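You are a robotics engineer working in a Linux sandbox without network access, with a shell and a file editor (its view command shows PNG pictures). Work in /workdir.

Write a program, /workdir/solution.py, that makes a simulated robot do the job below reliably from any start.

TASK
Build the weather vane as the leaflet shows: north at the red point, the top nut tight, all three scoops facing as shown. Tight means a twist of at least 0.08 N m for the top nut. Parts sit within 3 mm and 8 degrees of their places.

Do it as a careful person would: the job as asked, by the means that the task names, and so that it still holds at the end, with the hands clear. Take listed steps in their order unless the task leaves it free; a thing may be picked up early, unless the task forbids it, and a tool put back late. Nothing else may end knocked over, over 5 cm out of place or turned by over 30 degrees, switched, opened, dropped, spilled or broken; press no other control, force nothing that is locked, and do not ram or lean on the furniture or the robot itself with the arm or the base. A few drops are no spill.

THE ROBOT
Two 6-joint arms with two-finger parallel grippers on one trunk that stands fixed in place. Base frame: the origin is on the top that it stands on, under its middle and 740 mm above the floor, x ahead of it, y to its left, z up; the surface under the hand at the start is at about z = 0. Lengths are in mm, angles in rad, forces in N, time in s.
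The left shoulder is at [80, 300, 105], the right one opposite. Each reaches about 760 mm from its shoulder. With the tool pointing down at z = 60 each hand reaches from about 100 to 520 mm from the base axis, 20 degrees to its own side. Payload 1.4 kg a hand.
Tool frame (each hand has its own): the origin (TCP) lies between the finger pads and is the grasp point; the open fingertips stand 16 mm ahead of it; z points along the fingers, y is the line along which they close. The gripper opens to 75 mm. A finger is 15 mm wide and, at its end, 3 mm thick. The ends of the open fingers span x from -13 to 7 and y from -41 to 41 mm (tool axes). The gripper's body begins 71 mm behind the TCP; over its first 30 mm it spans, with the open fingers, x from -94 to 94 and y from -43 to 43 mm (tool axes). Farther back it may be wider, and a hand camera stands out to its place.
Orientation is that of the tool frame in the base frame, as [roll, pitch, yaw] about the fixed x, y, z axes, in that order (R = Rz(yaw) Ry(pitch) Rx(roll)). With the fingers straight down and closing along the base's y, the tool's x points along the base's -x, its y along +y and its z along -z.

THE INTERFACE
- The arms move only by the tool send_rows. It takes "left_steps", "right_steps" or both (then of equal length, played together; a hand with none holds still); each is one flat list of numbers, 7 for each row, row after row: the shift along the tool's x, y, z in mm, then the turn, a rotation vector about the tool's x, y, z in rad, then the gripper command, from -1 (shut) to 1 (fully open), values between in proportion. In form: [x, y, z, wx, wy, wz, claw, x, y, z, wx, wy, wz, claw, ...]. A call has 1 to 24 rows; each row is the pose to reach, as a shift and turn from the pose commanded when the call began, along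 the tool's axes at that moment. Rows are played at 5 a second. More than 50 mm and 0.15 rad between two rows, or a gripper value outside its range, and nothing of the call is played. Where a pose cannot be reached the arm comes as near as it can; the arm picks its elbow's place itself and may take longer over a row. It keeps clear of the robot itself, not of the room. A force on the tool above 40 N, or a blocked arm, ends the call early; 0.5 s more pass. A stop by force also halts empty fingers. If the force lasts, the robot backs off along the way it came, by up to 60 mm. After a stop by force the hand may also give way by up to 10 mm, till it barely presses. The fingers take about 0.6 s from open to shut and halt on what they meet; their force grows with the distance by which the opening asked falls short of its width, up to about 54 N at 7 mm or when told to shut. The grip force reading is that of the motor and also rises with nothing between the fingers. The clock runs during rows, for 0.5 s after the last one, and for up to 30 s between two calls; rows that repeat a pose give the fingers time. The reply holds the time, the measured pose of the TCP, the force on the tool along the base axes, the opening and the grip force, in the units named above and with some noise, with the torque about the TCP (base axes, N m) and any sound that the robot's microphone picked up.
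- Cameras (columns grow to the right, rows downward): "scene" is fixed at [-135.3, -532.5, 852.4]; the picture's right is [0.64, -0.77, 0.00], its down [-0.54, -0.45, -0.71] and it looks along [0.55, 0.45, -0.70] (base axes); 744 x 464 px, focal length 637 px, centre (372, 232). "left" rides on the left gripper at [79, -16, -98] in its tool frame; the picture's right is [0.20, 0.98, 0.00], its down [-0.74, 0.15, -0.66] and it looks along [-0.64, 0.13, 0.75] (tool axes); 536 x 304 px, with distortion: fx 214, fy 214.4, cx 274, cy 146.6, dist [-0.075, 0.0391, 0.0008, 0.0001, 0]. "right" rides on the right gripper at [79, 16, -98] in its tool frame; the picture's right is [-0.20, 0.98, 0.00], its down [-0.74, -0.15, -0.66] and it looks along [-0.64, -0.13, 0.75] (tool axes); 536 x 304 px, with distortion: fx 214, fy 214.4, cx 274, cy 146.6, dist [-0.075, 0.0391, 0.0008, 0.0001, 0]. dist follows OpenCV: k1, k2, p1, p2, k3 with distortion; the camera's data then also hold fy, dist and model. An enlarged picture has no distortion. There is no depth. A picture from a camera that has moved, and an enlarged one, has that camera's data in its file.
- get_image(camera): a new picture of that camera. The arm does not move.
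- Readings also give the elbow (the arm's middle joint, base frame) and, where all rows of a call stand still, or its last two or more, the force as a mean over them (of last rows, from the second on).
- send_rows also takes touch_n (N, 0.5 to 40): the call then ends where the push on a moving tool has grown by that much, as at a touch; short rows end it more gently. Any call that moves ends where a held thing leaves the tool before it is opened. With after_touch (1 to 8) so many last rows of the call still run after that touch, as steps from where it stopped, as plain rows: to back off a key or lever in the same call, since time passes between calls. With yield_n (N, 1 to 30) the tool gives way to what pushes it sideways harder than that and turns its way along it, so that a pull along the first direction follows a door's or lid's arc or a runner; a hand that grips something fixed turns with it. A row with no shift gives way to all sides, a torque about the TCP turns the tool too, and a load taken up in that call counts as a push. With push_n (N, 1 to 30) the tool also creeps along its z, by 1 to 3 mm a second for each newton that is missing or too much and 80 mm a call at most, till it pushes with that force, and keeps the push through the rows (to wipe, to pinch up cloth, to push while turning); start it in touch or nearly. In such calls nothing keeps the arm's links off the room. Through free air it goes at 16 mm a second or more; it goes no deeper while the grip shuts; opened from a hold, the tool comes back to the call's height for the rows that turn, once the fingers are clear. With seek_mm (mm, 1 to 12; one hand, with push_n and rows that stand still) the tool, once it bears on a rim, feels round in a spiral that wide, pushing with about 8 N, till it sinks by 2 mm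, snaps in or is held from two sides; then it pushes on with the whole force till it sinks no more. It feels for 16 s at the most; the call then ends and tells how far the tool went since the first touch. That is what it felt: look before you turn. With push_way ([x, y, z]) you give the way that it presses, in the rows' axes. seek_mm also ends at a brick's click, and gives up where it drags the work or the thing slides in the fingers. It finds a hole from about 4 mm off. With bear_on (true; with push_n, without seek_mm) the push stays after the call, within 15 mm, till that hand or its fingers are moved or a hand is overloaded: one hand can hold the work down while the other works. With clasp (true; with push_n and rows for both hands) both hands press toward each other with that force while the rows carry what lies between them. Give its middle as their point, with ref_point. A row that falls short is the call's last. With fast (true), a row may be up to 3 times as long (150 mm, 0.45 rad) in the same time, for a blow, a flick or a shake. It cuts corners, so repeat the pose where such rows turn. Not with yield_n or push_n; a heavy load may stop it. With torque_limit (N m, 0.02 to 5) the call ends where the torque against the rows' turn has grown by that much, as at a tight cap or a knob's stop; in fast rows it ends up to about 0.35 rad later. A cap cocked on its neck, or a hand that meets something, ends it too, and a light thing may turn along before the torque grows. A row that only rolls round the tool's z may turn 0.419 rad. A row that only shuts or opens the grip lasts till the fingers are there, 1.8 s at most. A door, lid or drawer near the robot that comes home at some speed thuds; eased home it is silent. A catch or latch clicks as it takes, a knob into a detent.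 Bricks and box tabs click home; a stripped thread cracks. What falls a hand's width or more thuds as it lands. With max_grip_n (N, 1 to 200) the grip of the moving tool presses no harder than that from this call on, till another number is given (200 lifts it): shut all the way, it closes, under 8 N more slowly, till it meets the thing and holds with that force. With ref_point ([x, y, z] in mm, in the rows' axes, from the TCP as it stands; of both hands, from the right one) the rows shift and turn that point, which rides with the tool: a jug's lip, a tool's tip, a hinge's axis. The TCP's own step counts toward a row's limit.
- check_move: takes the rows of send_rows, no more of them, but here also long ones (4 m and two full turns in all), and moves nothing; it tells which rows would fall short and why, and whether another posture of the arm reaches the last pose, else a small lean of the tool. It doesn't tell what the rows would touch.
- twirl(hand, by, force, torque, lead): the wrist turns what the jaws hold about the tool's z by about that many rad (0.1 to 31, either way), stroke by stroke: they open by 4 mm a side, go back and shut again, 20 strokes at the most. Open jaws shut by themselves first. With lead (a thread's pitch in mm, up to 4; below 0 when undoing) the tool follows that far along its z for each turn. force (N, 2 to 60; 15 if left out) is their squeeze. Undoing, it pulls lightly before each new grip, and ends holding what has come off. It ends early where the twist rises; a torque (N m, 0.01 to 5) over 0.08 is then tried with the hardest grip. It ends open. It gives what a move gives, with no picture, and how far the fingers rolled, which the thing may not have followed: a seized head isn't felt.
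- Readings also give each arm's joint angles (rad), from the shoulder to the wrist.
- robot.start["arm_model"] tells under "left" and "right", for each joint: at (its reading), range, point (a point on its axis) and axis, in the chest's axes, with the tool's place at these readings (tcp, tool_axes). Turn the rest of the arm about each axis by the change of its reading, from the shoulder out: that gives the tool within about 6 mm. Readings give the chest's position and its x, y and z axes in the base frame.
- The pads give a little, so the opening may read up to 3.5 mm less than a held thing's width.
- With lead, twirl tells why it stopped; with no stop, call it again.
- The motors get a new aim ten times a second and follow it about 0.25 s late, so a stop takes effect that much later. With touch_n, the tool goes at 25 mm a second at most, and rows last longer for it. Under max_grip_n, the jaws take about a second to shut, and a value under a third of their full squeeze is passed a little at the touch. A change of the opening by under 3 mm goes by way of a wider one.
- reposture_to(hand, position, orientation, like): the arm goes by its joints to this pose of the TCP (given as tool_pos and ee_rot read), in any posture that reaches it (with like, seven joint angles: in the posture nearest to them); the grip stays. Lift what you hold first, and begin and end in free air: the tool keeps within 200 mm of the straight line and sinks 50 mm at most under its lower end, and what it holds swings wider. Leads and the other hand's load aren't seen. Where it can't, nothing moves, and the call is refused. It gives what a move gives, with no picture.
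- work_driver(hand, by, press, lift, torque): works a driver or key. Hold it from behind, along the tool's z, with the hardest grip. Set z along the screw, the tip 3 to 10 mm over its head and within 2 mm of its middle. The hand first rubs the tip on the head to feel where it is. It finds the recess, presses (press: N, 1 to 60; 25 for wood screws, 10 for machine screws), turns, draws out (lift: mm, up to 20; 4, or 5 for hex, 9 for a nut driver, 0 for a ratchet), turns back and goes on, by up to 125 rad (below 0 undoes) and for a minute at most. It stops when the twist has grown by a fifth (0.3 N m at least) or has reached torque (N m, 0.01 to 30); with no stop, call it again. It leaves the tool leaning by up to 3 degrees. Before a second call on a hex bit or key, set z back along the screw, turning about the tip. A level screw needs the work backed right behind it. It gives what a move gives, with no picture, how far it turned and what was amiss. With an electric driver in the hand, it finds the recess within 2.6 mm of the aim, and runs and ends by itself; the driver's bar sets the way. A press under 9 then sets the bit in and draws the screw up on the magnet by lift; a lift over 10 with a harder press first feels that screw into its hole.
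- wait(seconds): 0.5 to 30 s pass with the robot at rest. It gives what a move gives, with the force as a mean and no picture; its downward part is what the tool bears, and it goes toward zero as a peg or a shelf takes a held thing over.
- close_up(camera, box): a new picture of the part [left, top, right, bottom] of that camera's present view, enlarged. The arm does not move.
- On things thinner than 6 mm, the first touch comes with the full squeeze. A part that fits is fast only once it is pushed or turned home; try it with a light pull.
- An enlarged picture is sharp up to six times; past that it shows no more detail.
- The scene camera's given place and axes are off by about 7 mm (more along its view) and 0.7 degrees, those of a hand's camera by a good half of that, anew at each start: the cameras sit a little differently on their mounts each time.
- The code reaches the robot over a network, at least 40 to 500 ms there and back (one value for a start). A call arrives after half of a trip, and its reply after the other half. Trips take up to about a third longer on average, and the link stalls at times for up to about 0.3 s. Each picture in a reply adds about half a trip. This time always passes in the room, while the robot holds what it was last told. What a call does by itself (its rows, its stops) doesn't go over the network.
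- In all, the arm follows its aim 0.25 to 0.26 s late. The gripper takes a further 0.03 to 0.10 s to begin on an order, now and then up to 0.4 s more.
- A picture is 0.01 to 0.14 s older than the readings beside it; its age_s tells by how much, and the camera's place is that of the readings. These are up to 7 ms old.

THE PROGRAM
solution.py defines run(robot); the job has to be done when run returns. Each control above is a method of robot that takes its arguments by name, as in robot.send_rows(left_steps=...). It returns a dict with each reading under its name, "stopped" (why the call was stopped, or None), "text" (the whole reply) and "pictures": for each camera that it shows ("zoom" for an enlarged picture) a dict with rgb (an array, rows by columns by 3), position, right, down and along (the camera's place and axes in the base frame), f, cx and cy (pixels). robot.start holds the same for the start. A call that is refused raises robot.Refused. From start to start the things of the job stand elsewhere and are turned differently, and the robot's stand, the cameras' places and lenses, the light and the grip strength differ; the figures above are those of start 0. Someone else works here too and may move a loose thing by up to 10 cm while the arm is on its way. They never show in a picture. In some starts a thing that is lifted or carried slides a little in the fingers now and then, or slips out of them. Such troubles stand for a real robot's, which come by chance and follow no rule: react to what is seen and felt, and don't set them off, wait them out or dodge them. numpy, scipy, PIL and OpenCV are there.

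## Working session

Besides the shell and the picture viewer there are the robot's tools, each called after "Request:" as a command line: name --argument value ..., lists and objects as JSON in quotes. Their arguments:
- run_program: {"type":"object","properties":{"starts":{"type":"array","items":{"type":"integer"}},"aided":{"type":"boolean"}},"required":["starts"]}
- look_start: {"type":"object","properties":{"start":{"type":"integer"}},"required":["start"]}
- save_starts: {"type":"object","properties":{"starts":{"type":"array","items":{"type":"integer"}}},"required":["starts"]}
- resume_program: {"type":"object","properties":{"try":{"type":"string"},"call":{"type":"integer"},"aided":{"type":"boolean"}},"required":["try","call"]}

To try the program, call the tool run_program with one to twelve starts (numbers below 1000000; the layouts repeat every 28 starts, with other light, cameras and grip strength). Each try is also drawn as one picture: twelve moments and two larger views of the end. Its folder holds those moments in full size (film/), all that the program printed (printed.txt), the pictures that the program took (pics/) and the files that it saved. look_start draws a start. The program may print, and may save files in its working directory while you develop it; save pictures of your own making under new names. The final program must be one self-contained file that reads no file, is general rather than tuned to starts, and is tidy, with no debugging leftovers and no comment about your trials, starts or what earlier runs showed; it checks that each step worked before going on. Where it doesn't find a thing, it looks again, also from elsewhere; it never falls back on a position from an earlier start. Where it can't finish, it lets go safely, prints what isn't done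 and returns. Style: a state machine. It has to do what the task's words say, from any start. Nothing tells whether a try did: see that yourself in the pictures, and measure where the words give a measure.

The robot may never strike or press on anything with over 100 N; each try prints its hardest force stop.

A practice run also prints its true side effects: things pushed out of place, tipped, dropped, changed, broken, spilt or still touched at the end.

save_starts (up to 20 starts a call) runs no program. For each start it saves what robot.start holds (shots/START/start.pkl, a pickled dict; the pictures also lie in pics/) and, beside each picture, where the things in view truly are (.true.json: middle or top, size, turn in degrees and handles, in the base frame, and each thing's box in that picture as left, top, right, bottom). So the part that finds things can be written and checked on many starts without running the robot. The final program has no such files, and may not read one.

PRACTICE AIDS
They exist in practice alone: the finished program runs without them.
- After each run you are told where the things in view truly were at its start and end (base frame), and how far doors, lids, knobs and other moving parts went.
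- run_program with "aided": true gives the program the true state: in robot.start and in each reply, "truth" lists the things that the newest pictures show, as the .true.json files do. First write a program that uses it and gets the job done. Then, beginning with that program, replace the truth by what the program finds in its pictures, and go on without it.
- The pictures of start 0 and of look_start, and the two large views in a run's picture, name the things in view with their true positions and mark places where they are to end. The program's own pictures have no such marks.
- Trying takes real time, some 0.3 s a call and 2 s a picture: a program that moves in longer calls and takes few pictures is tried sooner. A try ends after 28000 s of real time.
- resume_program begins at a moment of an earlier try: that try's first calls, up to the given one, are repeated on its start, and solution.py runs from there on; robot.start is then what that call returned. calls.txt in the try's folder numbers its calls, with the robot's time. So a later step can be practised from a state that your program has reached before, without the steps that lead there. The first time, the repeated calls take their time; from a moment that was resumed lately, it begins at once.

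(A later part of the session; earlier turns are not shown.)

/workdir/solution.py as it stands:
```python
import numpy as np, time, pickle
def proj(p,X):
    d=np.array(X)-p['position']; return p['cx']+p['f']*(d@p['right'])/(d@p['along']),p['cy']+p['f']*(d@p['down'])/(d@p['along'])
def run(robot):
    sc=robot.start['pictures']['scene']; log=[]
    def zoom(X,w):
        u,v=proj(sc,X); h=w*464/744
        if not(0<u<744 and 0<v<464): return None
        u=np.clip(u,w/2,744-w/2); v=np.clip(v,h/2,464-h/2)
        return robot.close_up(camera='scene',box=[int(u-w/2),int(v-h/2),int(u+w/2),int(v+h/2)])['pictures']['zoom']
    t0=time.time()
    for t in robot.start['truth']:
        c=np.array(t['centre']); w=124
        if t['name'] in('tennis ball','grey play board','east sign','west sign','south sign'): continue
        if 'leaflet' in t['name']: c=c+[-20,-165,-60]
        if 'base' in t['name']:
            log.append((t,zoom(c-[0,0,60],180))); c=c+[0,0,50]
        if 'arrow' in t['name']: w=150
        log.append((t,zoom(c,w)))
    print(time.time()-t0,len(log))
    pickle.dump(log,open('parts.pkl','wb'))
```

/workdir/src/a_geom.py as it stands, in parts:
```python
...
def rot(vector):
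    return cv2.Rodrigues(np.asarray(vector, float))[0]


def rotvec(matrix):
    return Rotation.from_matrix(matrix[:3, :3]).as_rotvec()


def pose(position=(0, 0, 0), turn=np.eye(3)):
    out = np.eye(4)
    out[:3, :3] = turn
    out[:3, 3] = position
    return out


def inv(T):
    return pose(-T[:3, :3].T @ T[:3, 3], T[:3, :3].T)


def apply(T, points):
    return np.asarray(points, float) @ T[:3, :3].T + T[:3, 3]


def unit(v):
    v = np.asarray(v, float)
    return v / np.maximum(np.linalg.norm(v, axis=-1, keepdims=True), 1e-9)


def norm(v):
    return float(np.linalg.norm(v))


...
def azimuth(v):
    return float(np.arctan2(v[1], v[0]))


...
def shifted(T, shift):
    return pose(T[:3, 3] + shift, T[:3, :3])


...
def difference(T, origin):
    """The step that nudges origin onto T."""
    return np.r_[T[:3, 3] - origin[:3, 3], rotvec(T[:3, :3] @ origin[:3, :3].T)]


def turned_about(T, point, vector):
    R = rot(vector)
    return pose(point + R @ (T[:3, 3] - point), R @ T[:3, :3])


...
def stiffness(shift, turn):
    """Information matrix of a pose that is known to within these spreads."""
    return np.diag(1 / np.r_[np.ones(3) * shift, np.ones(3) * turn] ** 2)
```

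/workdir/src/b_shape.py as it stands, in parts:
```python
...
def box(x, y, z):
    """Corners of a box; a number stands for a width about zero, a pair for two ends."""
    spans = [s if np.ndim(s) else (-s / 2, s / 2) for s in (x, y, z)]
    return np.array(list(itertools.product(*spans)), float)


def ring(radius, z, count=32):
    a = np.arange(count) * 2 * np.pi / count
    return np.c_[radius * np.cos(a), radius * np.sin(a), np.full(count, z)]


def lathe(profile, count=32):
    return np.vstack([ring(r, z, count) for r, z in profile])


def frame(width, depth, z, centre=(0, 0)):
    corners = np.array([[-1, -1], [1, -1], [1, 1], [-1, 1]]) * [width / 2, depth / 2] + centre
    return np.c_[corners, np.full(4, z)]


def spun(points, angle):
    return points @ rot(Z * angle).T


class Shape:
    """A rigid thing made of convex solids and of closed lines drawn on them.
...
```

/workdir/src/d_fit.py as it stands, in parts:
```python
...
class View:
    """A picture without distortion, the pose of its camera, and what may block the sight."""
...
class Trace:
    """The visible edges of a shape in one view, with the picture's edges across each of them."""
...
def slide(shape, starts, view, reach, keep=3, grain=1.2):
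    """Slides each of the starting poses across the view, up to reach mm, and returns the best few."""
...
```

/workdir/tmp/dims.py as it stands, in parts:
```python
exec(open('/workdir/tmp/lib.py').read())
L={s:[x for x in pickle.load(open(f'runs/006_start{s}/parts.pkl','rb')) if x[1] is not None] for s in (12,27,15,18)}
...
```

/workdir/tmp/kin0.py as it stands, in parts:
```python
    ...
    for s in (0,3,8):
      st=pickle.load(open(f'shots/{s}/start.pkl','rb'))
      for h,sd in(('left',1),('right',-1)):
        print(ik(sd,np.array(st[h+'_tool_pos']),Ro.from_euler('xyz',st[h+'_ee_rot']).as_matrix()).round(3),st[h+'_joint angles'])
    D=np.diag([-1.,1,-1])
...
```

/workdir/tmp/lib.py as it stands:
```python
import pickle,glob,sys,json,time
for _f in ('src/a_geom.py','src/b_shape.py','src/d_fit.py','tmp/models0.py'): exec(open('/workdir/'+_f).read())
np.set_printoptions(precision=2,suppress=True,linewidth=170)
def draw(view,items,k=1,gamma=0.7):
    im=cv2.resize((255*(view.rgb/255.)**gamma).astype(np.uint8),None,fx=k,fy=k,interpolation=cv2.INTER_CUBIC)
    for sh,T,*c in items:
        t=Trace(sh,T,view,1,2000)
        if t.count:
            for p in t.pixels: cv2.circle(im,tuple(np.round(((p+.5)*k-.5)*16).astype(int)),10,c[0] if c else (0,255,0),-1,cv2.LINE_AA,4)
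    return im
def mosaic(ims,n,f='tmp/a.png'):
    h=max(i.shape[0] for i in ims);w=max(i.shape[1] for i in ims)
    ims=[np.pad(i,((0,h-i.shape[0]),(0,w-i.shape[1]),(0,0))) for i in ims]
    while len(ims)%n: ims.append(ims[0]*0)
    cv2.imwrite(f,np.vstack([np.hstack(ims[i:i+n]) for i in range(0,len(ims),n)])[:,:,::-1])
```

View /workdir/tmp/a.png

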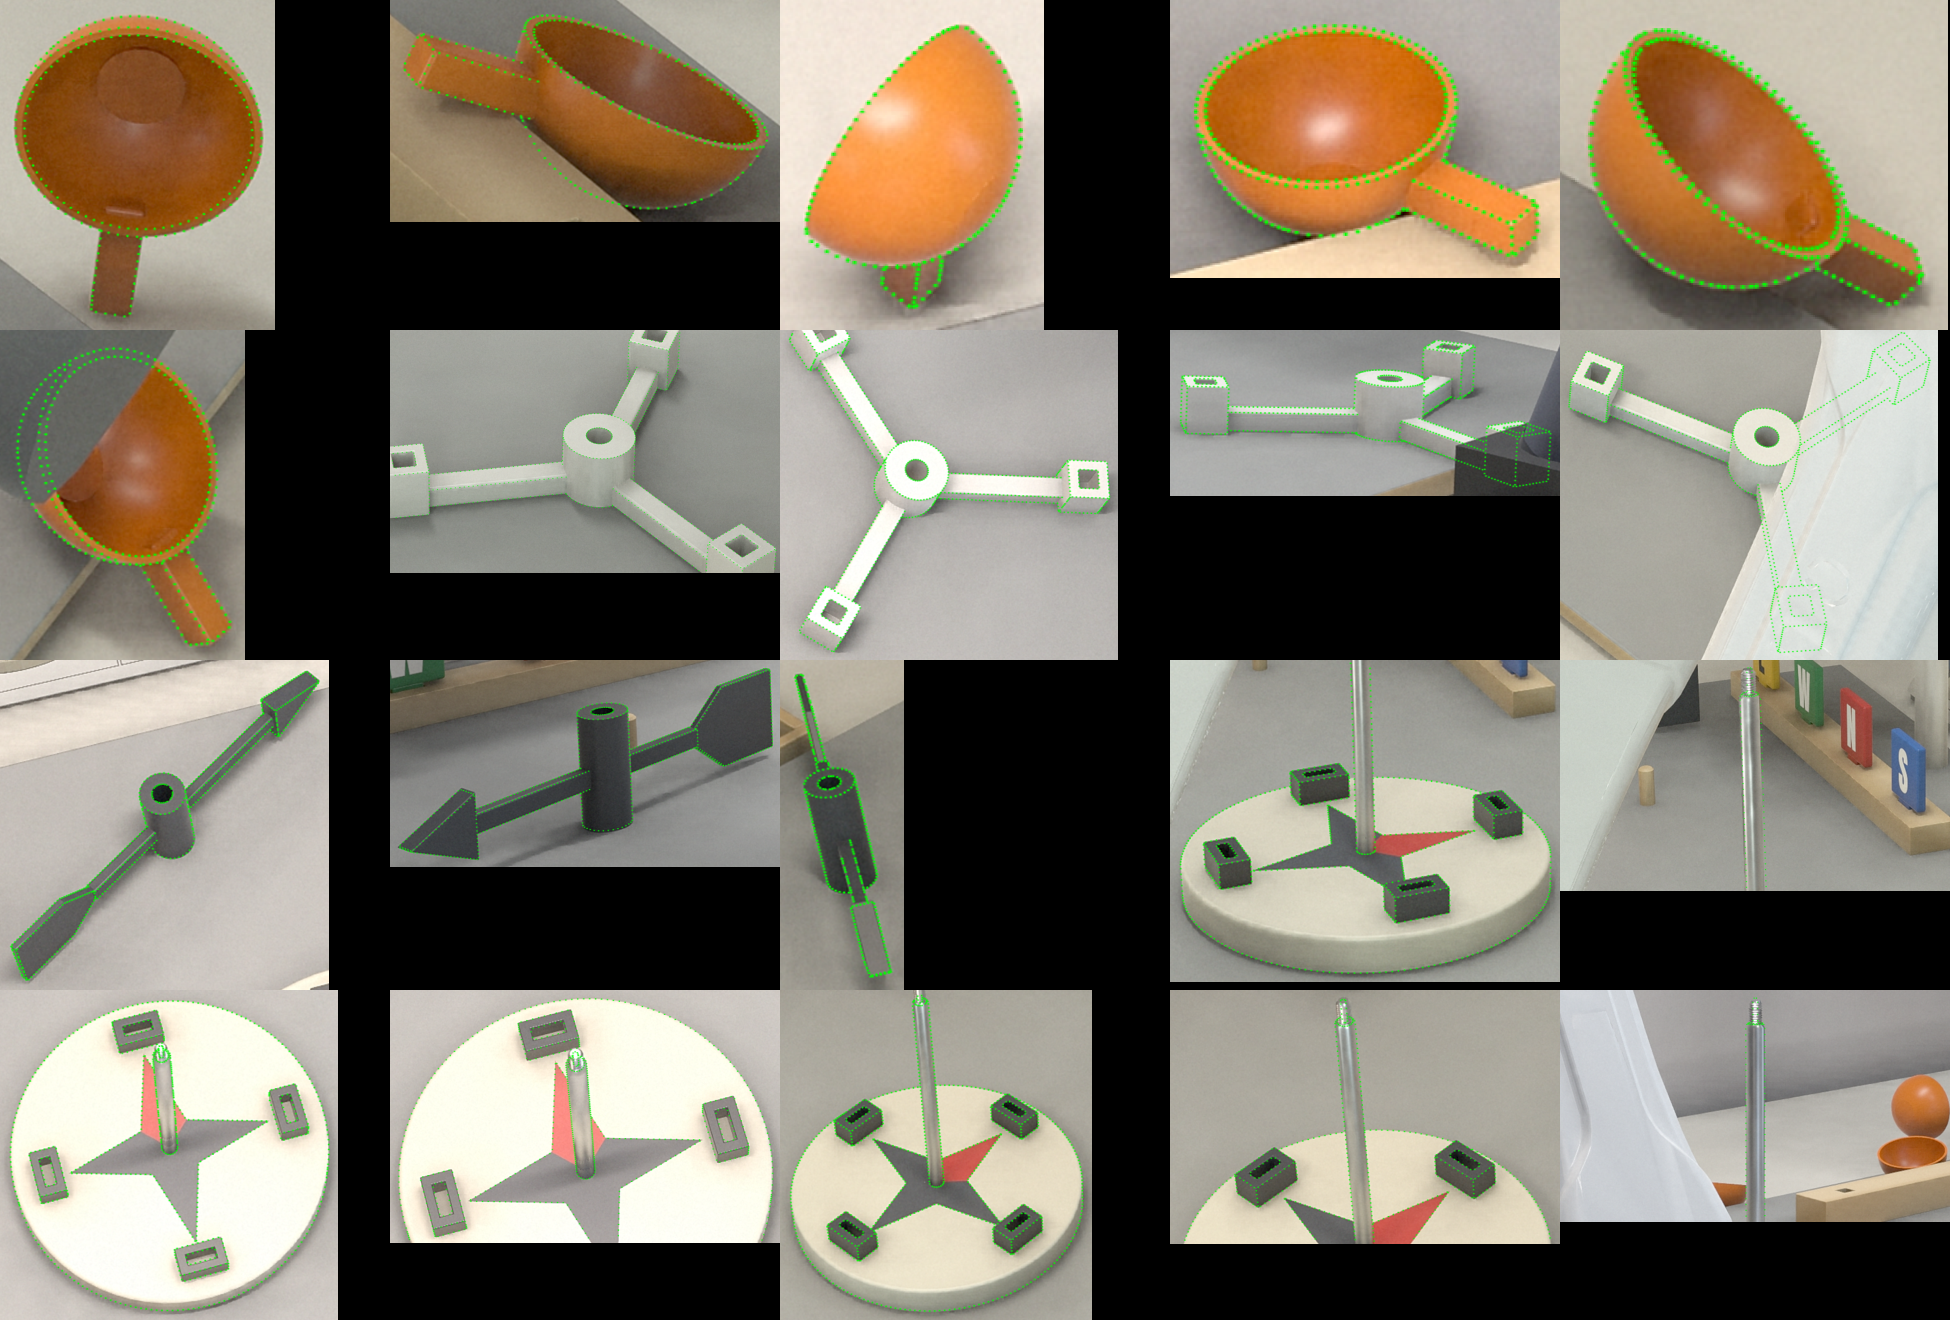

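```bash
cd /workdir
cat > src/e_kin.py <<'E'

# ---------------------------------------------------------------- the arms' build

UPPER_ARM, FOREARM, WRIST, HAND = 264.0, np.array([245.0, 0, 60]), 74.0, np.array([44.0, 0, 166.3])
DOWN = np.diag([-1.0, 1, -1])
# Joints as used here: heading, shoulder, elbow, wrist pitch, wrist yaw, roll.
LOWEST = {1: np.array([-3.0, -1.535, -1.535, -0.1 + 0.135, -1.535, -2.059]),
          -1: np.array([-2.58, -1.535, -1.535, -0.1 + 0.135, -1.535, -2.059])}
LOWEST = np.array([-2.58, -1.535, 0.035, -1.535, -1.535, -2.059])
HIGHEST = np.array([2.58, 2.059, 3.054, 1.535, 1.535, 2.059])


def about(axis, angles):
    """Rotation matrices about the x, y or z axis (0, 1 or 2), one for each angle."""
    out = np.zeros(np.shape(angles) + (3, 3))
    i, k = (axis + 1) % 3, (axis + 2) % 3
    out[..., axis, axis] = 1
    out[..., i, i] = out[..., k, k] = np.cos(angles)
    out[..., k, i] = np.sin(angles)
    out[..., i, k] = -out[..., k, i]
    return out


def chain(side, q):
    """Shoulder, elbow, wrist, the wrist's rotation and the tool's pose for joint angles q (..., 6)."""
    q = np.moveaxis(np.asarray(q, float), -1, 0)
    R = about(2, q[0])
    shoulder = np.array([60, 300 * side, 105]) + 20 * R[..., 0]
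    R = R @ about(1, q[1])
    elbow = shoulder + UPPER_ARM * R[..., 2]
    R = R @ about(1, q[2] - np.pi / 2)
    wrist = elbow + R @ FOREARM
    cuff = R @ about(1, q[3] - np.pi / 2)
    R = cuff @ about(0, q[4]) @ about(2, q[5]) @ DOWN
    tool = np.zeros(R.shape[:-2] + (4, 4))
    tool[..., :3, :3], tool[..., :3, 3], tool[..., 3, 3] = R, wrist - WRIST * cuff[..., 2] + R @ HAND, 1
    return shoulder, elbow, wrist, cuff, tool


def forward(side, q):
    return chain(side, q)[4]


def inverse(side, T):
    """Joint angles for tool poses T (..., 4, 4); nan where the arm is too short."""
    R = T[..., :3, :3]
    reach = T[..., :3, 3] - R @ HAND - [60, 300 * side, 105]
    heading = np.arctan2(reach[..., 1], reach[..., 0])
    R = about(2, -heading) @ R @ DOWN
    pitch = np.arctan2(R[..., 0, 2], R[..., 2, 2])
    yaw = -np.arcsin(np.clip(R[..., 1, 2], -1, 1))
    roll = np.arctan2(R[..., 1, 0], R[..., 1, 1])
    out = np.hypot(reach[..., 0], reach[..., 1]) - 20 + WRIST * np.sin(pitch)
    up = reach[..., 2] + WRIST * np.cos(pitch)
    span = np.hypot(out, up)
    cosine = (UPPER_ARM ** 2 + span ** 2 - FOREARM @ FOREARM) / (2 * UPPER_ARM * span)
    shoulder = np.arctan2(out, up) - np.arccos(np.where(np.abs(cosine) < 1, cosine, np.nan))
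    fore = np.arctan2(FOREARM[2], FOREARM[0]) - np.arctan2(up - UPPER_ARM * np.cos(shoulder),
                                                           out - UPPER_ARM * np.sin(shoulder))
    return np.stack([heading, shoulder, fore - shoulder + np.pi / 2, pitch - fore + np.pi / 2, yaw, roll], -1)


def slack(q):
    """How far the joints are from their ends, at the least."""
    return np.nan_to_num(np.minimum(q - LOWEST, HIGHEST - q).min(-1), nan=-1)


def leaning(position, heading, lean):
    """A tool pose whose fingers point down, leant forward along heading, and close across it."""
    return pose(position, rot(Z * heading) @ rot(-Y * lean) @ DOWN)


def finger_balls():
    """Balls (x, y, z, radius) that fill one finger whose pad lies in the plane y = 0."""
    balls = []
    for z in (14, 11, 7, 3, -1, -6, -12, -19, -27, -36, -46, -57):
        back = np.interp(z, [-58, -40, -20, 0, 16], [-90, -50, -26, -14, -5])
        radius = np.interp(z, [-58, -20, 0, 16], [13, 7.5, 4, 1.8])
        count = int(np.ceil((7 - back - 2 * radius) / (1.3 * radius + 1))) + 1
        balls += [(x, radius, z, radius) for x in np.linspace(back + radius, 7 - radius, count)]
    return np.array(balls)


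FINGER_BALLS = finger_balls()
BODY_BALLS = np.array([(x, y, -78, 13) for x in np.linspace(-84, -4, 5) for y in np.linspace(-32, 32, 5)]
                      + [(-44, 0, z, 32) for z in (-105, -130, -155, -180)] + [(-82, 0, -100, 18)]
                      + [(x, 0, -112 + x / 7, 10) for x in (-5, 10, 25, 40, 55)])


def hand_balls(side, opening):
    finger = FINGER_BALLS + [0, opening / 2, 0, 0]
    return np.vstack([finger, finger * [1, -1, 1, 1], BODY_BALLS, [(83, -16 * side, -104, 19)]])


def arm_balls(side, q, carried):
    """Centres (n, balls, 3) and radii of balls round the arm and of those that ride on its tool."""
    shoulder, elbow, wrist, cuff, tool = chain(side, np.atleast_2d(q))
    links = [shoulder + t * (elbow - shoulder) for t in (0, 0.25, 0.5, 0.75, 1)]
    links += [elbow + t * (wrist - elbow) for t in (0.2, 0.4, 0.6, 0.8, 1)]
    links += [wrist + cuff @ [x, 0, -WRIST] for x in (45, 70)]
    riding = carried[:, :3] @ tool[:, :3, :3].transpose(0, 2, 1) + tool[:, None, :3, 3]
    return np.concatenate([riding, np.stack(links, 1)], 1), np.r_[carried[:, 3], [48] * 10, 38, 38]

E
python3 - <<'E'
s=open('/workdir/src/e_kin.py').read()
a=s.index('LOWEST = {1');b=s.index('LOWEST = np.array([-2.58, -1.535, 0.035')
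open('/workdir/src/e_kin.py','w').write(s[:a]+s[b:])
exec(open('/workdir/tmp/lib.py').read());exec(open('/workdir/src/e_kin.py').read())
np.set_printoptions(precision=3)
for s in (3,8):
    st=pickle.load(open(f'shots/{s}/start.pkl','rb'))
    for h,sd in(('left',1),('right',-1)):
        T=pose(st[h+'_tool_pos'],Rotation.from_euler('xyz',st[h+'_ee_rot']).as_matrix())
        q=inverse(sd,T);print(q,st[h+'_joint angles'],difference(forward(sd,q),T))
        v=View(st['pictures'][h]);print((inv(T)@v.pose)[:3].ravel())
q=np.random.uniform(-1,1,(5,6))+[0,0.3,1.3,0,0,0];print(abs(inverse(1,forward(1,q))-q).max(),len(hand_balls(1,30)))
E
```

```text
[ 0.692  0.099  1.758  1.281  0.01  -0.69 ] [-0.691, 0.099, 0.0, 1.758, 1.281, 1.581, -0.689] [ 0.  0. -0. -0.  0. -0.]
[  0.204  -0.739  -0.642  79.621   0.979   0.153   0.134 -16.942  -0.001  -0.656   0.755 -97.447]
[ 0.007  0.451  1.288  1.429  0.006 -0.007] [0.007, 0.452, 0.0, 1.286, 1.431, 1.566, 0.007] [-0.  0. -0. -0.  0.  0.]
[ -0.203  -0.739  -0.643  78.907   0.979  -0.153  -0.133  16.208  -0.     -0.656   0.755 -98.793]
[-0.007  0.439  1.317  1.395 -0.002  0.006] [0.007, 0.44, 0.0, 1.318, 1.395, 1.569, 0.007] [-0.  0. -0.  0.  0.  0.]
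[  0.203  -0.738  -0.643  78.05    0.979   0.154   0.133 -17.778   0.001  -0.657   0.754 -97.173]
[-0.871  0.061  1.775  1.303 -0.011  0.87 ] [-0.871, 0.061, 0.0, 1.775, 1.304, 1.581, -0.871] [-0. -0.  0. -0. -0. -0.]
[ -0.203  -0.738  -0.643  78.4     0.979  -0.153  -0.134  16.108   0.     -0.657   0.754 -98.496]
3.1086244689504383e-15 130
```

```bash
cd /workdir; cat > src/c_parts.py <<'E'

# ---------------------------------------------------------------- the kit

BOARD_TOP = 11.0
DISC_TOP, SOCKET_TOP, SOCKET_RING, SHOULDER, MAST_TOP = 17.0, 28.8, 62.0, 147.0, 158.0
WHEEL_RING, WHEEL_SOCKET_TOP = 66.0, 18.0
STEM_BACK, STEM_END = -7.1, -38.0
RACK_X, RACK_TOP = 145.0, 16.0


def base_shape():
    """The compass base; its origin lies on the board and its x points north."""
    solids = [(lathe([(78, 0), (80, 2), (80, DISC_TOP - 2), (79.4, DISC_TOP - 0.6), (78, DISC_TOP)], 96), 'any'),
              (lathe([(4, DISC_TOP), (4, SHOULDER - 1), (3.2, SHOULDER)], 20), 'any'),
              (lathe([(2.9, SHOULDER), (2.9, MAST_TOP - 1), (2, MAST_TOP)], 20), 'any')]
    lines, star = [], []
    for turn in np.arange(4) * np.pi / 2:
        socket = box((SOCKET_RING - 6.85, SOCKET_RING + 6.85), 23.5, (DISC_TOP, SOCKET_TOP))
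        solids.append((spun(socket, turn), 'dark'))
        lines.append((spun(frame(5.4, 14.8, SOCKET_TOP, (SOCKET_RING, 0)), turn), Z, 'any'))
        star.append(spun(np.array([[51.8, 0, DISC_TOP], [11.8, 11.8, DISC_TOP]]), turn))
    return Shape(solids, lines + [(np.vstack(star), Z, 'dark')], 2.5)


def sign_shape(tone):
    """A sign faces along x; its origin is the foot of its tab."""
    plate = np.vstack([box(5, 32.6, (12.7, 45.3)), box(3.6, 34, (12.7, 45.3)), box(3.6, 32.6, (12, 46))])
    return Shape([(plate, tone), (box(5, 14, (0, 12.5)), tone)])


def tube_shape(radius, height, tone, solids=(), lines=()):
    bores = [(ring(4.3, height), Z, 'dark'), (ring(4.3, 0)[::-1], -Z, 'dark')]
    return Shape([(lathe([(radius, 0), (radius, height)]), tone), *solids], [*bores, *lines])


def arrow_shape():
    def section(x, width, height):
        return box((x, x), width, (20.5 - height / 2, 20.5 + height / 2))

    shaft = np.vstack([section(-46, 4.5, 7.5), section(64, 4.5, 7.5)])
    head = np.vstack([section(63.2, 8.5, 25), section(90, 7.5, 0.5)])
    tail = np.vstack([section(-45, 3, 6.5), section(-60.7, 3, 34), section(-88.3, 3, 34)])
    return tube_shape(9.5, 45, 'dark', [(part, 'dark') for part in (shaft, head, tail)])


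def wheel_shape():
    solids, lines = [], []
    for turn in np.arange(3) * 2 * np.pi / 3:
        solids.append((spun(box((11, WHEEL_RING - 7), 8, (0.5, 7.5)), turn), 'any'))
        solids.append((spun(box((WHEEL_RING - 7.4, WHEEL_RING + 7.4), 14.8, (0, WHEEL_SOCKET_TOP)), turn), 'any'))
        lines.append((spun(frame(7.4, 7.4, WHEEL_SOCKET_TOP, (WHEEL_RING, 0)), turn), Z, 'dark'))
    return tube_shape(12, 20, 'any', solids, lines)


def nut_shape():
    return Shape([(lathe([(11.3, 0), (13, 1.8), (13, 17.3), (11.5, 19), (5.5, 22)]), 'blue')], spacing=1)


def scoop_shape():
    """A scoop opens along x and has its stem below; its origin is the middle of its rim."""
    forward_turn = rot(Y * np.pi / 2).T
    cup = lathe([(20 * np.cos(a), -20 * np.sin(a)) for a in np.linspace(0, 1.45, 9)], 40) @ forward_turn
    stem = box((STEM_BACK - 3.2, STEM_BACK + 3.2), 6.4, (STEM_END, -17))
    return Shape([(cup, 'orange'), (stem, 'orange')], [(ring(18.5, 0, 40) @ forward_turn, X, 'any')])


BASE = base_shape()
SHAPES = {'south': sign_shape('blue'), 'north': sign_shape('red'), 'west': sign_shape('green'),
          'east': sign_shape('yellow'), 'sleeve': tube_shape(9, 65, 'any'), 'arrow': arrow_shape(),
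          'wheel': wheel_shape(), 'nut': nut_shape(), 'scoop': scoop_shape()}

E
cat > tmp/x_cal.py <<'E'

import pickle, time
def read(r,h): return pose(r[h+'_tool_pos'],Rotation.from_euler('xyz',r[h+'_ee_rot']).as_matrix())
def clearance(things,C,r):
    out=(C[...,2]-r)[:,:-12].min(1)-11
    for sh,T in things:
        L=apply(inv(T),C)
        for pl,(c,rad) in zip(sh.planes,sh.balls):
            d=np.linalg.norm(L-c,axis=-1)-rad-r
            m=d<40
            d[m]=(L[m]@pl[:,:3].T+pl[:,3]).max(1)-np.broadcast_to(r,m.shape)[m]
            out=np.minimum(out,d.min(1))
    return out
def run(robot):
    tr=robot.start['truth']; b=[t for t in tr if 'base' in t['name']][0]['centre']; B=pose([b[0],b[1],11])
    things=[(BASE,B),(Shape([(box((100,600),(-700,700),(0,75)),'any')],spacing=500),np.eye(4)),(Shape([(box((560,800),(-200,700),(0,270)),'any')],spacing=500),np.eye(4)),(Shape([(box((-200,50),(-60,60),(0,700)),'any')],spacing=500),np.eye(4))]
    rng=np.random.default_rng(1); log=[]; t0=time.time()
    aim={h:read(robot.start,h) for h in('left','right')}
    def go(h,sd,q,claw=1):
        q0=inverse(sd,aim[h]); P=forward(sd,np.linspace(q0,q,30)); d=[difference(P[i+1],P[i]) for i in range(29)]
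        n=int(max(max(norm(x[:3]) for x in d)*29/35,max(norm(x[3:]) for x in d)*29/0.12))+2
        P=list(forward(sd,np.linspace(q0,q,n+1))[1:]); P+=[P[-1]]*5
        for i in range(0,len(P),24):
            rows=[]
            for T in P[i:i+24]:
                D=inv(aim[h])@T; rows+=[*D[:3,3],*rotvec(D),claw]
            r=robot.send_rows(**{h+'_steps':[float(x) for x in rows]}); aim[h]=T
            if r['stopped']: print('stopped',r['stopped'])
        return r
    for h,sd in(('left',1),('right',-1)):
        M=inv(read(robot.start,h))@View(robot.start['pictures'][h]).pose
        home=inverse(sd,aim[h]); balls=hand_balls(sd,75)
        up=inverse(sd,leaning([330,300*sd,200],0,0.6)); go(h,sd,up)
        for claw in (1,0,-1):
            r=go(h,sd,up,claw)
            log.append(dict(kind='finger',hand=h,r=r,pic=robot.close_up(camera=h,box=[140,70,408,222])['pictures']['zoom']))
        n=0
        while n<24:
            az=azimuth(B[:3,3]-[60,300*sd,0])+rng.uniform(-1.7,1.7)
            R=leaning([0,0,0],az,rng.uniform(-0.2,1.0))[:3,:3]@rot(Z*rng.uniform(-.4,.4))
            C=R@M[:3,:3]; dist=rng.uniform(190,420)
            eye=B[:3,3]+[0,0,50]-C@unit([rng.uniform(-.5,.5),rng.uniform(-.35,-.15),1])*dist
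            T=pose(eye-R@M[:3,3],R); q=inverse(sd,T)
            if slack(q)<0.06 or T[1,3]*sd<-90: continue
            if clearance(things,*arm_balls(sd,np.linspace(inverse(sd,aim[h]),q,25),balls)).min()<18: continue
            r=go(h,sd,q); n+=1
            L=apply(inv(read(r,h)@M),apply(B,BASE.points)); px=L[:,:2]/L[:,2:]*214+[274,146.6]
            lo=np.maximum(px.min(0)-20,0); hi=np.minimum(px.max(0)+20,[536,304])
            log.append(dict(kind='base',hand=h,r=r,aim=T,pic=robot.close_up(camera=h,box=[int(x) for x in(*lo,*hi)])['pictures']['zoom']))
        q=inverse(sd,aim[h]); hi=inverse(sd,leaning([250,200*sd,330],-0.3*sd,1.0))
        go(h,sd,hi); go(h,sd,up)
    pickle.dump((B,log),open('cal.pkl','wb')); print('time',time.time()-t0)
E
cat src/a_geom.py src/b_shape.py src/c_parts.py src/d_fit.py src/e_kin.py tmp/x_cal.py > solution.py
```

```text
(no output)
```

Request:
run_program --starts '[0,7]' --aided true

```text
start 0: the simulator could not run this start; take another

start 7: the simulator could not run this start; take another
```

```bash
cd /workdir; ls runs; ls -la runs/007* 2>/dev/null | head -30; tail -5 runs/007*/printed.txt 2>/dev/null; time python3 -c "import solution"
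```

```text
003_start3
004_start0
005_start1
006_start12
006_start15
006_start18
006_start27
007_start0
007_start7
runs/007_start0:
total 44
drwxr-xr-x  4 agent agent  4096 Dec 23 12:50 .
drwxr-xr-x 11 agent agent  4096 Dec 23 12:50 ..
drwxr-xr-x  2 agent agent  4096 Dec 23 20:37 .link
drwxr-xr-x  2 agent agent  4096 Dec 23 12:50 pics
-rw-r--r--  1 agent agent     0 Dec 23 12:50 printed.txt
-rw-r--r--  1 agent agent 27280 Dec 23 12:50 solution.py

runs/007_start7:
total 44
drwxr-xr-x  4 agent agent  4096 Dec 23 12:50 .
drwxr-xr-x 11 agent agent  4096 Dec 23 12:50 ..
drwxr-xr-x  2 agent agent  4096 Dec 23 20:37 .link
drwxr-xr-x  2 agent agent  4096 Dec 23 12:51 pics
-rw-r--r--  1 agent agent     0 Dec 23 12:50 printed.txt
-rw-r--r--  1 agent agent 27280 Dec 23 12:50 solution.py
real	0m1.354s
user	0m0.986s
sys	0m0.119s
```

```bash
cd /workdir
ls -la --time-style=full-iso runs/007_start0/pics | tail -4; ls runs/007_start0/pics | wc -l;  ls -la --time-style=full-iso runs/007_start7/pics | tail -3; ls runs/007_start7/pics | wc -l
cat > tmp/watchdog.py <<'E'


# ---- development only: wall-clock watchdog
def _guard(seconds):
    import os, sys, threading, time, ctypes, traceback
    ident = threading.get_ident()
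    def watch():
        threading.Event().wait(seconds)
        print('WATCHDOG'); traceback.print_stack(sys._current_frames()[ident], file=sys.stdout); sys.stdout.flush()
        ctypes.pythonapi.PyThreadState_SetAsyncExc(ctypes.c_ulong(ident), ctypes.py_object(KeyboardInterrupt))
        threading.Event().wait(30)
        os._exit(3)
    threading.Thread(target=watch, daemon=True).start()
_inner_run = run
def run(robot):
    _guard(LIMIT)
    return _inner_run(robot)
E
cat > tmp/mock.py <<'E'
import pickle,json,sys,numpy as np
from scipy.spatial.transform import Rotation as Ro
class Mock:
    class Refused(Exception): pass
    def __init__(s,n):
        s.start=pickle.load(open(f'/workdir/shots/{n}/start.pkl','rb')); s.start['truth']=json.load(open(f'/workdir/shots/{n}/pics/000_scene.true.json'))['things']; s.r=dict(s.start); s.n=0
    def send_rows(s,**k):
        s.n+=1
        for h in('left','right'):
            if h+'_steps' in k:
                rows=np.array(k[h+'_steps']).reshape(-1,7); d=np.diff(np.vstack([np.zeros(7),rows]),axis=0)
                assert len(rows)<=24 and np.linalg.norm(d[:,:3],axis=1).max()<50
                R=Ro.from_euler('xyz',s.r[h+'_ee_rot']); s.r=dict(s.r)
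                s.r[h+'_tool_pos']=list(s.r[h+'_tool_pos']+R.apply(rows[-1,:3])); s.r[h+'_ee_rot']=list((R*Ro.from_rotvec(rows[-1,3:6])).as_euler('xyz'))
        return s.r
    def close_up(s,camera,box): s.n+=1; print('pic',camera,box); return dict(pictures=dict(zoom=s.start['pictures'][camera]))
E
cd tmp; timeout 40 python3 - <<'E' | tail -12
import sys; sys.path.insert(0,'/workdir/tmp')
exec(open('/workdir/solution.py').read()); LIMIT=15; exec(open('/workdir/tmp/watchdog.py').read())
from mock import Mock
run(Mock(0))
E
```

```text
-rw-r--r-- 1 agent agent    196 1970-01-01 00:00:00.000000000 +0000 006_zoom.json
-rw-r--r-- 1 agent agent 216651 1970-01-01 00:00:00.000000000 +0000 006_zoom.png
-rw-r--r-- 1 agent agent    195 1970-01-01 00:00:00.000000000 +0000 008_zoom.json
-rw-r--r-- 1 agent agent 212208 1970-01-01 00:00:00.000000000 +0000 008_zoom.png
12
-rw-r--r-- 1 agent agent 239542 1970-01-01 00:00:00.000000000 +0000 006_zoom.png
-rw-r--r-- 1 agent agent    196 1970-01-01 00:00:00.000000000 +0000 009_zoom.json
-rw-r--r-- 1 agent agent 243934 1970-01-01 00:00:00.000000000 +0000 009_zoom.png
12
pic left [140, 70, 408, 222]
pic left [140, 70, 408, 222]
pic left [140, 70, 408, 222]
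WATCHDOG
  File "<stdin>", line 4, in <module>
  File "<string>", line 17, in run
  File "<string>", line 592, in run
  File "<string>", line 519, in leaning
  File "<string>", line 20, in rotTraceback (most recent call last):
  File "<stdin>", line 4, in <module>
  File "<string>", line 17, in run
  File "<string>", line 592, in run
  File "<string>", line 519, in leaning
  File "<string>", line 20, in rot
KeyboardInterrupt
```

```bash
cd /workdir; python3 - <<'E'
s=open('tmp/x_cal.py').read()
s=s.replace("box((100,600),(-700,700),(0,75))","box((170,600),(-700,700),(0,75))").replace("box((-200,50),(-60,60),(0,700))","box((-200,40),(-60,60),(0,700))")
s=s.replace("        while n<24:\n","        for _ in range(4000):\n            if n>=22: break\n")
open('tmp/x_cal.py','w').write(s)
E
cat > xb.sh <<'E'
#!/bin/bash
# usage: xb.sh LIMIT files...   (development build with watchdog)
L=$1; shift
(cat "$@"; echo; echo "LIMIT = $L"; cat tmp/watchdog.py) > solution.py; python3 -m py_compile solution.py
E
chmod +x xb.sh; ./xb.sh 400 src/*.py tmp/x_cal.py; cd tmp; timeout 100 python3 - <<'E' | awk '/pic/{n++;next}{print}END{print n}'
import sys; sys.path.insert(0,'/workdir/tmp')
exec(open('/workdir/solution.py').read())
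from mock import Mock
run(Mock(0));run(Mock(7))
E
```

```text
time 0.40190744400024414
time 0.47418951988220215
100
```

Request:
run_program --starts '[0,7,29]' --aided true

```text
start 0: the program ran to its end; ended at 201 s after 106 calls; force stops 0; side effects: none; picture: runs/008_start0/film.png
truly, at the start (base frame, mm): north sign middle [465.0, 250.0, 38.0], turned -90.0 degrees; east sign middle [465.0, 390.0, 38.0], turned -90.0 degrees; south sign middle [465.0, 180.0, 38.0], turned -90.0 degrees; west sign middle [465.0, 320.0, 38.0], turned -90.0 degrees; mast sleeve middle [369.0, 196.0, 44.0], turned -12.0 degrees; wind arrow middle [186.0, 103.0, 34.0], turned 103.0 degrees; three-armed wheel middle [553.0, -355.0, 18.0], turned 7.0 degrees; wind scoop middle [317.0, -227.0, 19.0], turned 78.0 degrees; wind scoop middle [361.0, -262.0, 19.0], turned 117.0 degrees; wind scoop middle [402.0, -390.0, 19.0], turned 91.0 degrees; top nut middle [210.0, -149.0, 22.0], turned -34.0 degrees; tennis ball middle [357.0, 515.0, 33.0], turned 96.0 degrees; weather vane leaflet middle [661.0, 218.0, 133.0], turned -88.0 degrees; grey play board middle [360.0, 0.0, 16.0], turned -90.0 degrees; compass base middle [320.0, 0.0, 90.0], turned -90.0 degrees
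truly, at the end (base frame, mm): north sign middle [465.0, 250.0, 38.0], turned -90.0 degrees; east sign middle [465.0, 390.0, 38.0], turned -90.0 degrees; south sign middle [465.0, 180.0, 38.0], turned -90.0 degrees; west sign middle [465.0, 320.0, 38.0], turned -90.0 degrees; mast sleeve middle [369.0, 196.0, 44.0], turned -12.0 degrees; wind arrow middle [186.0, 103.0, 34.0], turned 103.0 degrees; three-armed wheel middle [553.0, -355.0, 18.0], turned 7.0 degrees; wind scoop middle [317.0, -227.0, 19.0], turned 78.0 degrees; wind scoop middle [361.0, -262.0, 19.0], turned 117.0 degrees; wind scoop middle [402.0, -390.0, 19.0], turned 91.0 degrees; top nut middle [210.0, -149.0, 22.0], turned -34.0 degrees; tennis ball middle [357.0, 515.0, 33.0], turned 96.0 degrees; compass base middle [320.0, 0.0, 90.0], turned -90.0 degrees; weather vane leaflet middle [661.0, 218.0, 133.0], turned -88.0 degrees; grey play board middle [360.0, 0.0, 16.0], turned -90.0 degrees
time 330.64144563674927

start 7: the program ran to its end; ended at 222 s after 106 calls; force stops 0; side effects: none; picture: runs/008_start7/film.png
truly, at the start (base frame, mm): north sign middle [415.0, 400.0, 38.0], turned -90.0 degrees; east sign middle [415.0, 540.0, 38.0], turned -90.0 degrees; south sign middle [415.0, 330.0, 38.0], turned -90.0 degrees; west sign middle [415.0, 470.0, 38.0], turned -90.0 degrees; mast sleeve middle [321.0, 313.0, 44.0], turned 110.0 degrees; wind arrow middle [229.0, 430.0, 34.0], turned 61.0 degrees; three-armed wheel middle [484.0, -7.0, 21.0], turned -106.0 degrees; wind scoop middle [271.0, -51.0, 19.0], turned 8.0 degrees; wind scoop middle [438.0, -139.0, 25.0], turned 131.0 degrees; wind scoop middle [500.0, -156.0, 29.0], turned -88.0 degrees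; top nut middle [150.0, -113.0, 22.0], turned -46.0 degrees; tennis ball middle [301.0, 674.0, 33.0], turned 110.0 degrees; compass base middle [270.0, 150.0, 90.0], turned -90.0 degrees; grey play board middle [310.0, 150.0, 16.0], turned -90.0 degrees; weather vane leaflet middle [608.0, 371.0, 133.0], turned -88.0 degrees
truly, at the end (base frame, mm): north sign middle [415.0, 400.0, 38.0], turned -90.0 degrees; east sign middle [415.0, 540.0, 38.0], turned -90.0 degrees; south sign middle [415.0, 330.0, 38.0], turned -90.0 degrees; west sign middle [415.0, 470.0, 38.0], turned -90.0 degrees; mast sleeve middle [321.0, 313.0, 44.0], turned 110.0 degrees; wind arrow middle [229.0, 430.0, 34.0], turned 61.0 degrees; three-armed wheel middle [484.0, -7.0, 21.0], turned -106.0 degrees; wind scoop middle [271.0, -51.0, 19.0], turned 8.0 degrees; wind scoop middle [438.0, -139.0, 25.0], turned 131.0 degrees; wind scoop middle [500.0, -156.0, 29.0], turned -88.0 degrees; top nut middle [150.0, -113.0, 22.0], turned -46.0 degrees; compass base middle [270.0, 150.0, 90.0], turned -90.0 degrees; grey play board middle [310.0, 150.0, 16.0], turned -90.0 degrees; weather vane leaflet middle [608.0, 371.0, 133.0], turned -88.0 degrees; tennis ball middle [301.0, 674.0, 33.0], turned 110.0 degrees
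time 367.33041048049927

start 29: the program ran to its end; ended at 209 s after 106 calls; force stops 0; side effects: none; picture: runs/008_start29/film.png
truly, at the start (base frame, mm): north sign middle [465.0, 200.0, 38.0], turned -90.0 degrees; east sign middle [465.0, 340.0, 38.0], turned -90.0 degrees; south sign middle [465.0, 130.0, 38.0], turned -90.0 degrees; west sign middle [465.0, 270.0, 38.0], turned -90.0 degrees; mast sleeve middle [384.0, -163.0, 44.0], turned 46.0 degrees; wind arrow middle [521.0, 237.0, 34.0], turned -104.0 degrees; three-armed wheel middle [299.0, -310.0, 21.0], turned -91.0 degrees; wind scoop middle [564.0, -245.0, 29.0], turned 151.0 degrees; wind scoop middle [493.0, -339.0, 24.0], turned 140.0 degrees; wind scoop middle [538.0, -469.0, 29.0], turned -118.0 degrees; top nut middle [433.0, -135.0, 22.0], turned 153.0 degrees; tennis ball middle [365.0, 475.0, 33.0], turned 88.0 degrees; grey play board middle [360.0, -50.0, 16.0], turned -90.0 degrees; compass base middle [320.0, -50.0, 90.0], turned -90.0 degrees; weather vane leaflet middle [660.0, 150.0, 133.0], turned -90.0 degrees
truly, at the end (base frame, mm): north sign middle [465.0, 200.0, 38.0], turned -90.0 degrees; east sign middle [465.0, 340.0, 38.0], turned -90.0 degrees; south sign middle [465.0, 130.0, 38.0], turned -90.0 degrees; west sign middle [465.0, 270.0, 38.0], turned -90.0 degrees; mast sleeve middle [384.0, -163.0, 44.0], turned 46.0 degrees; wind arrow middle [521.0, 237.0, 34.0], turned -104.0 degrees; three-armed wheel middle [299.0, -310.0, 21.0], turned -91.0 degrees; wind scoop middle [564.0, -245.0, 29.0], turned 151.0 degrees; wind scoop middle [493.0, -339.0, 24.0], turned 140.0 degrees; wind scoop middle [538.0, -469.0, 29.0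], turned -118.0 degrees; top nut middle [433.0, -135.0, 22.0], turned 153.0 degrees; tennis ball middle [365.0, 475.0, 33.0], turned 88.0 degrees; compass base middle [320.0, -50.0, 90.0], turned -90.0 degrees; grey play board middle [360.0, -50.0, 16.0], turned -90.0 degrees; weather vane leaflet middle [660.0, 150.0, 133.0], turned -90.0 degrees
time 343.3466787338257
```

```bash
cd /workdir; cat > tmp/lib.py <<'E'
import pickle,glob,sys,json,time
for _f in sorted(glob.glob('/workdir/src/*.py')): exec(compile(open(_f).read(),_f,'exec'))
np.set_printoptions(precision=2,suppress=True,linewidth=170)
def rd(r,h): return pose(r[h+'_tool_pos'],Rotation.from_euler('xyz',r[h+'_ee_rot']).as_matrix())
def draw(view,items,k=1,gamma=0.7):
    im=cv2.resize((255*(view.rgb/255.)**gamma).astype(np.uint8),None,fx=k,fy=k,interpolation=cv2.INTER_CUBIC)
    for sh,T,*c in items:
        t=Trace(sh,T,view,None,2000)
        if t.count:
            for p in t.pixels: cv2.circle(im,tuple(np.round(((p+.5)*k-.5)*16).astype(int)),10,c[0] if c else (0,255,0),-1,cv2.LINE_AA,4)
    return im
def mosaic(ims,n,f='/workdir/tmp/a.png'):
    h=max(i.shape[0] for i in ims);w=max(i.shape[1] for i in ims)
    ims=[np.pad(i,((0,h-i.shape[0]),(0,w-i.shape[1]),(0,0))) for i in ims]
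    while len(ims)%n: ims.append(ims[0]*0)
    cv2.imwrite(f,np.vstack([np.hstack(ims[i:i+n]) for i in range(0,len(ims),n)])[:,:,::-1])
E
sed -i "1a exec(open('/workdir/tmp/models0.py').read())" tmp/dims.py
cat > tmp/calfit.py <<'E'
exec(open('/workdir/tmp/lib.py').read())
out=[];ims=[]
for d in sorted(glob.glob('runs/008*/cal.pkl')):
    B,log=pickle.load(open(d,'rb'))
    for e in log:
        if e['kind']!='base': continue
        v=View(e['pic'])
        st=[turned_about(B,v.eye,v.pose[:3,2]*a*DEG) for a in(-5,0,5)]
        st=[shifted(T,(T[:3,3]-v.eye)*k) for T in st for k in(-0.04,0,0.04)]
        c=slide(BASE,st,v,40,2)
        f=max((fit(BASE,x.pose,[v],stiffness(30,0.15),(8,4,2,1.2),400) for x in c),key=lambda f:f.score)
        out.append(dict(run=d,hand=e['hand'],T=rd(e['r'],e['hand']),r=e['r'],aim=e['aim'],cam=v.pose,fit=f.pose,info=f.info,score=f.score,B=B))
        if len(out)%11==0: ims.append(cv2.resize(draw(v,[(BASE,f.pose)]),None,fx=.8,fy=.8,interpolation=cv2.INTER_AREA))
pickle.dump(out,open('tmp/calfit.pkl','wb'));mosaic(ims,4)
print(np.array([o['score'] for o in out]))
E
python3 tmp/calfit.py
```

```text
[0.43 0.52 0.56 0.51 0.59 0.48 0.53 0.52 0.53 0.49 0.61 0.63 0.52 0.57 0.45 0.53 0.58 0.53 0.53 0.6  0.49 0.51 0.68 0.62 0.76 0.63 0.79 0.71 0.71 0.6  0.64 0.71 0.67
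 0.61 0.73 0.66 0.73 0.69 0.71 0.68 0.74 0.78 0.79 0.64 0.51 0.48 0.53 0.65 0.58 0.65 0.51 0.55 0.48 0.42 0.53 0.52 0.47 0.54 0.55 0.55 0.65 0.47 0.5  0.51 0.4  0.48
 0.73 0.68 0.56 0.68 0.6  0.63 0.69 0.63 0.65 0.68 0.64 0.67 0.67 0.64 0.63 0.64 0.7  0.72 0.73 0.6  0.65 0.66 0.57 0.77 0.66 0.68 0.79 0.76 0.74 0.73 0.74 0.72 0.76
 0.77 0.63 0.83 0.78 0.68 0.8  0.77 0.77 0.67 0.7  0.77 0.63 0.74 0.59 0.61 0.58 0.62 0.71 0.58 0.53 0.54 0.57 0.6  0.55 0.63 0.54 0.69 0.72 0.53 0.6  0.69 0.69 0.56]
```

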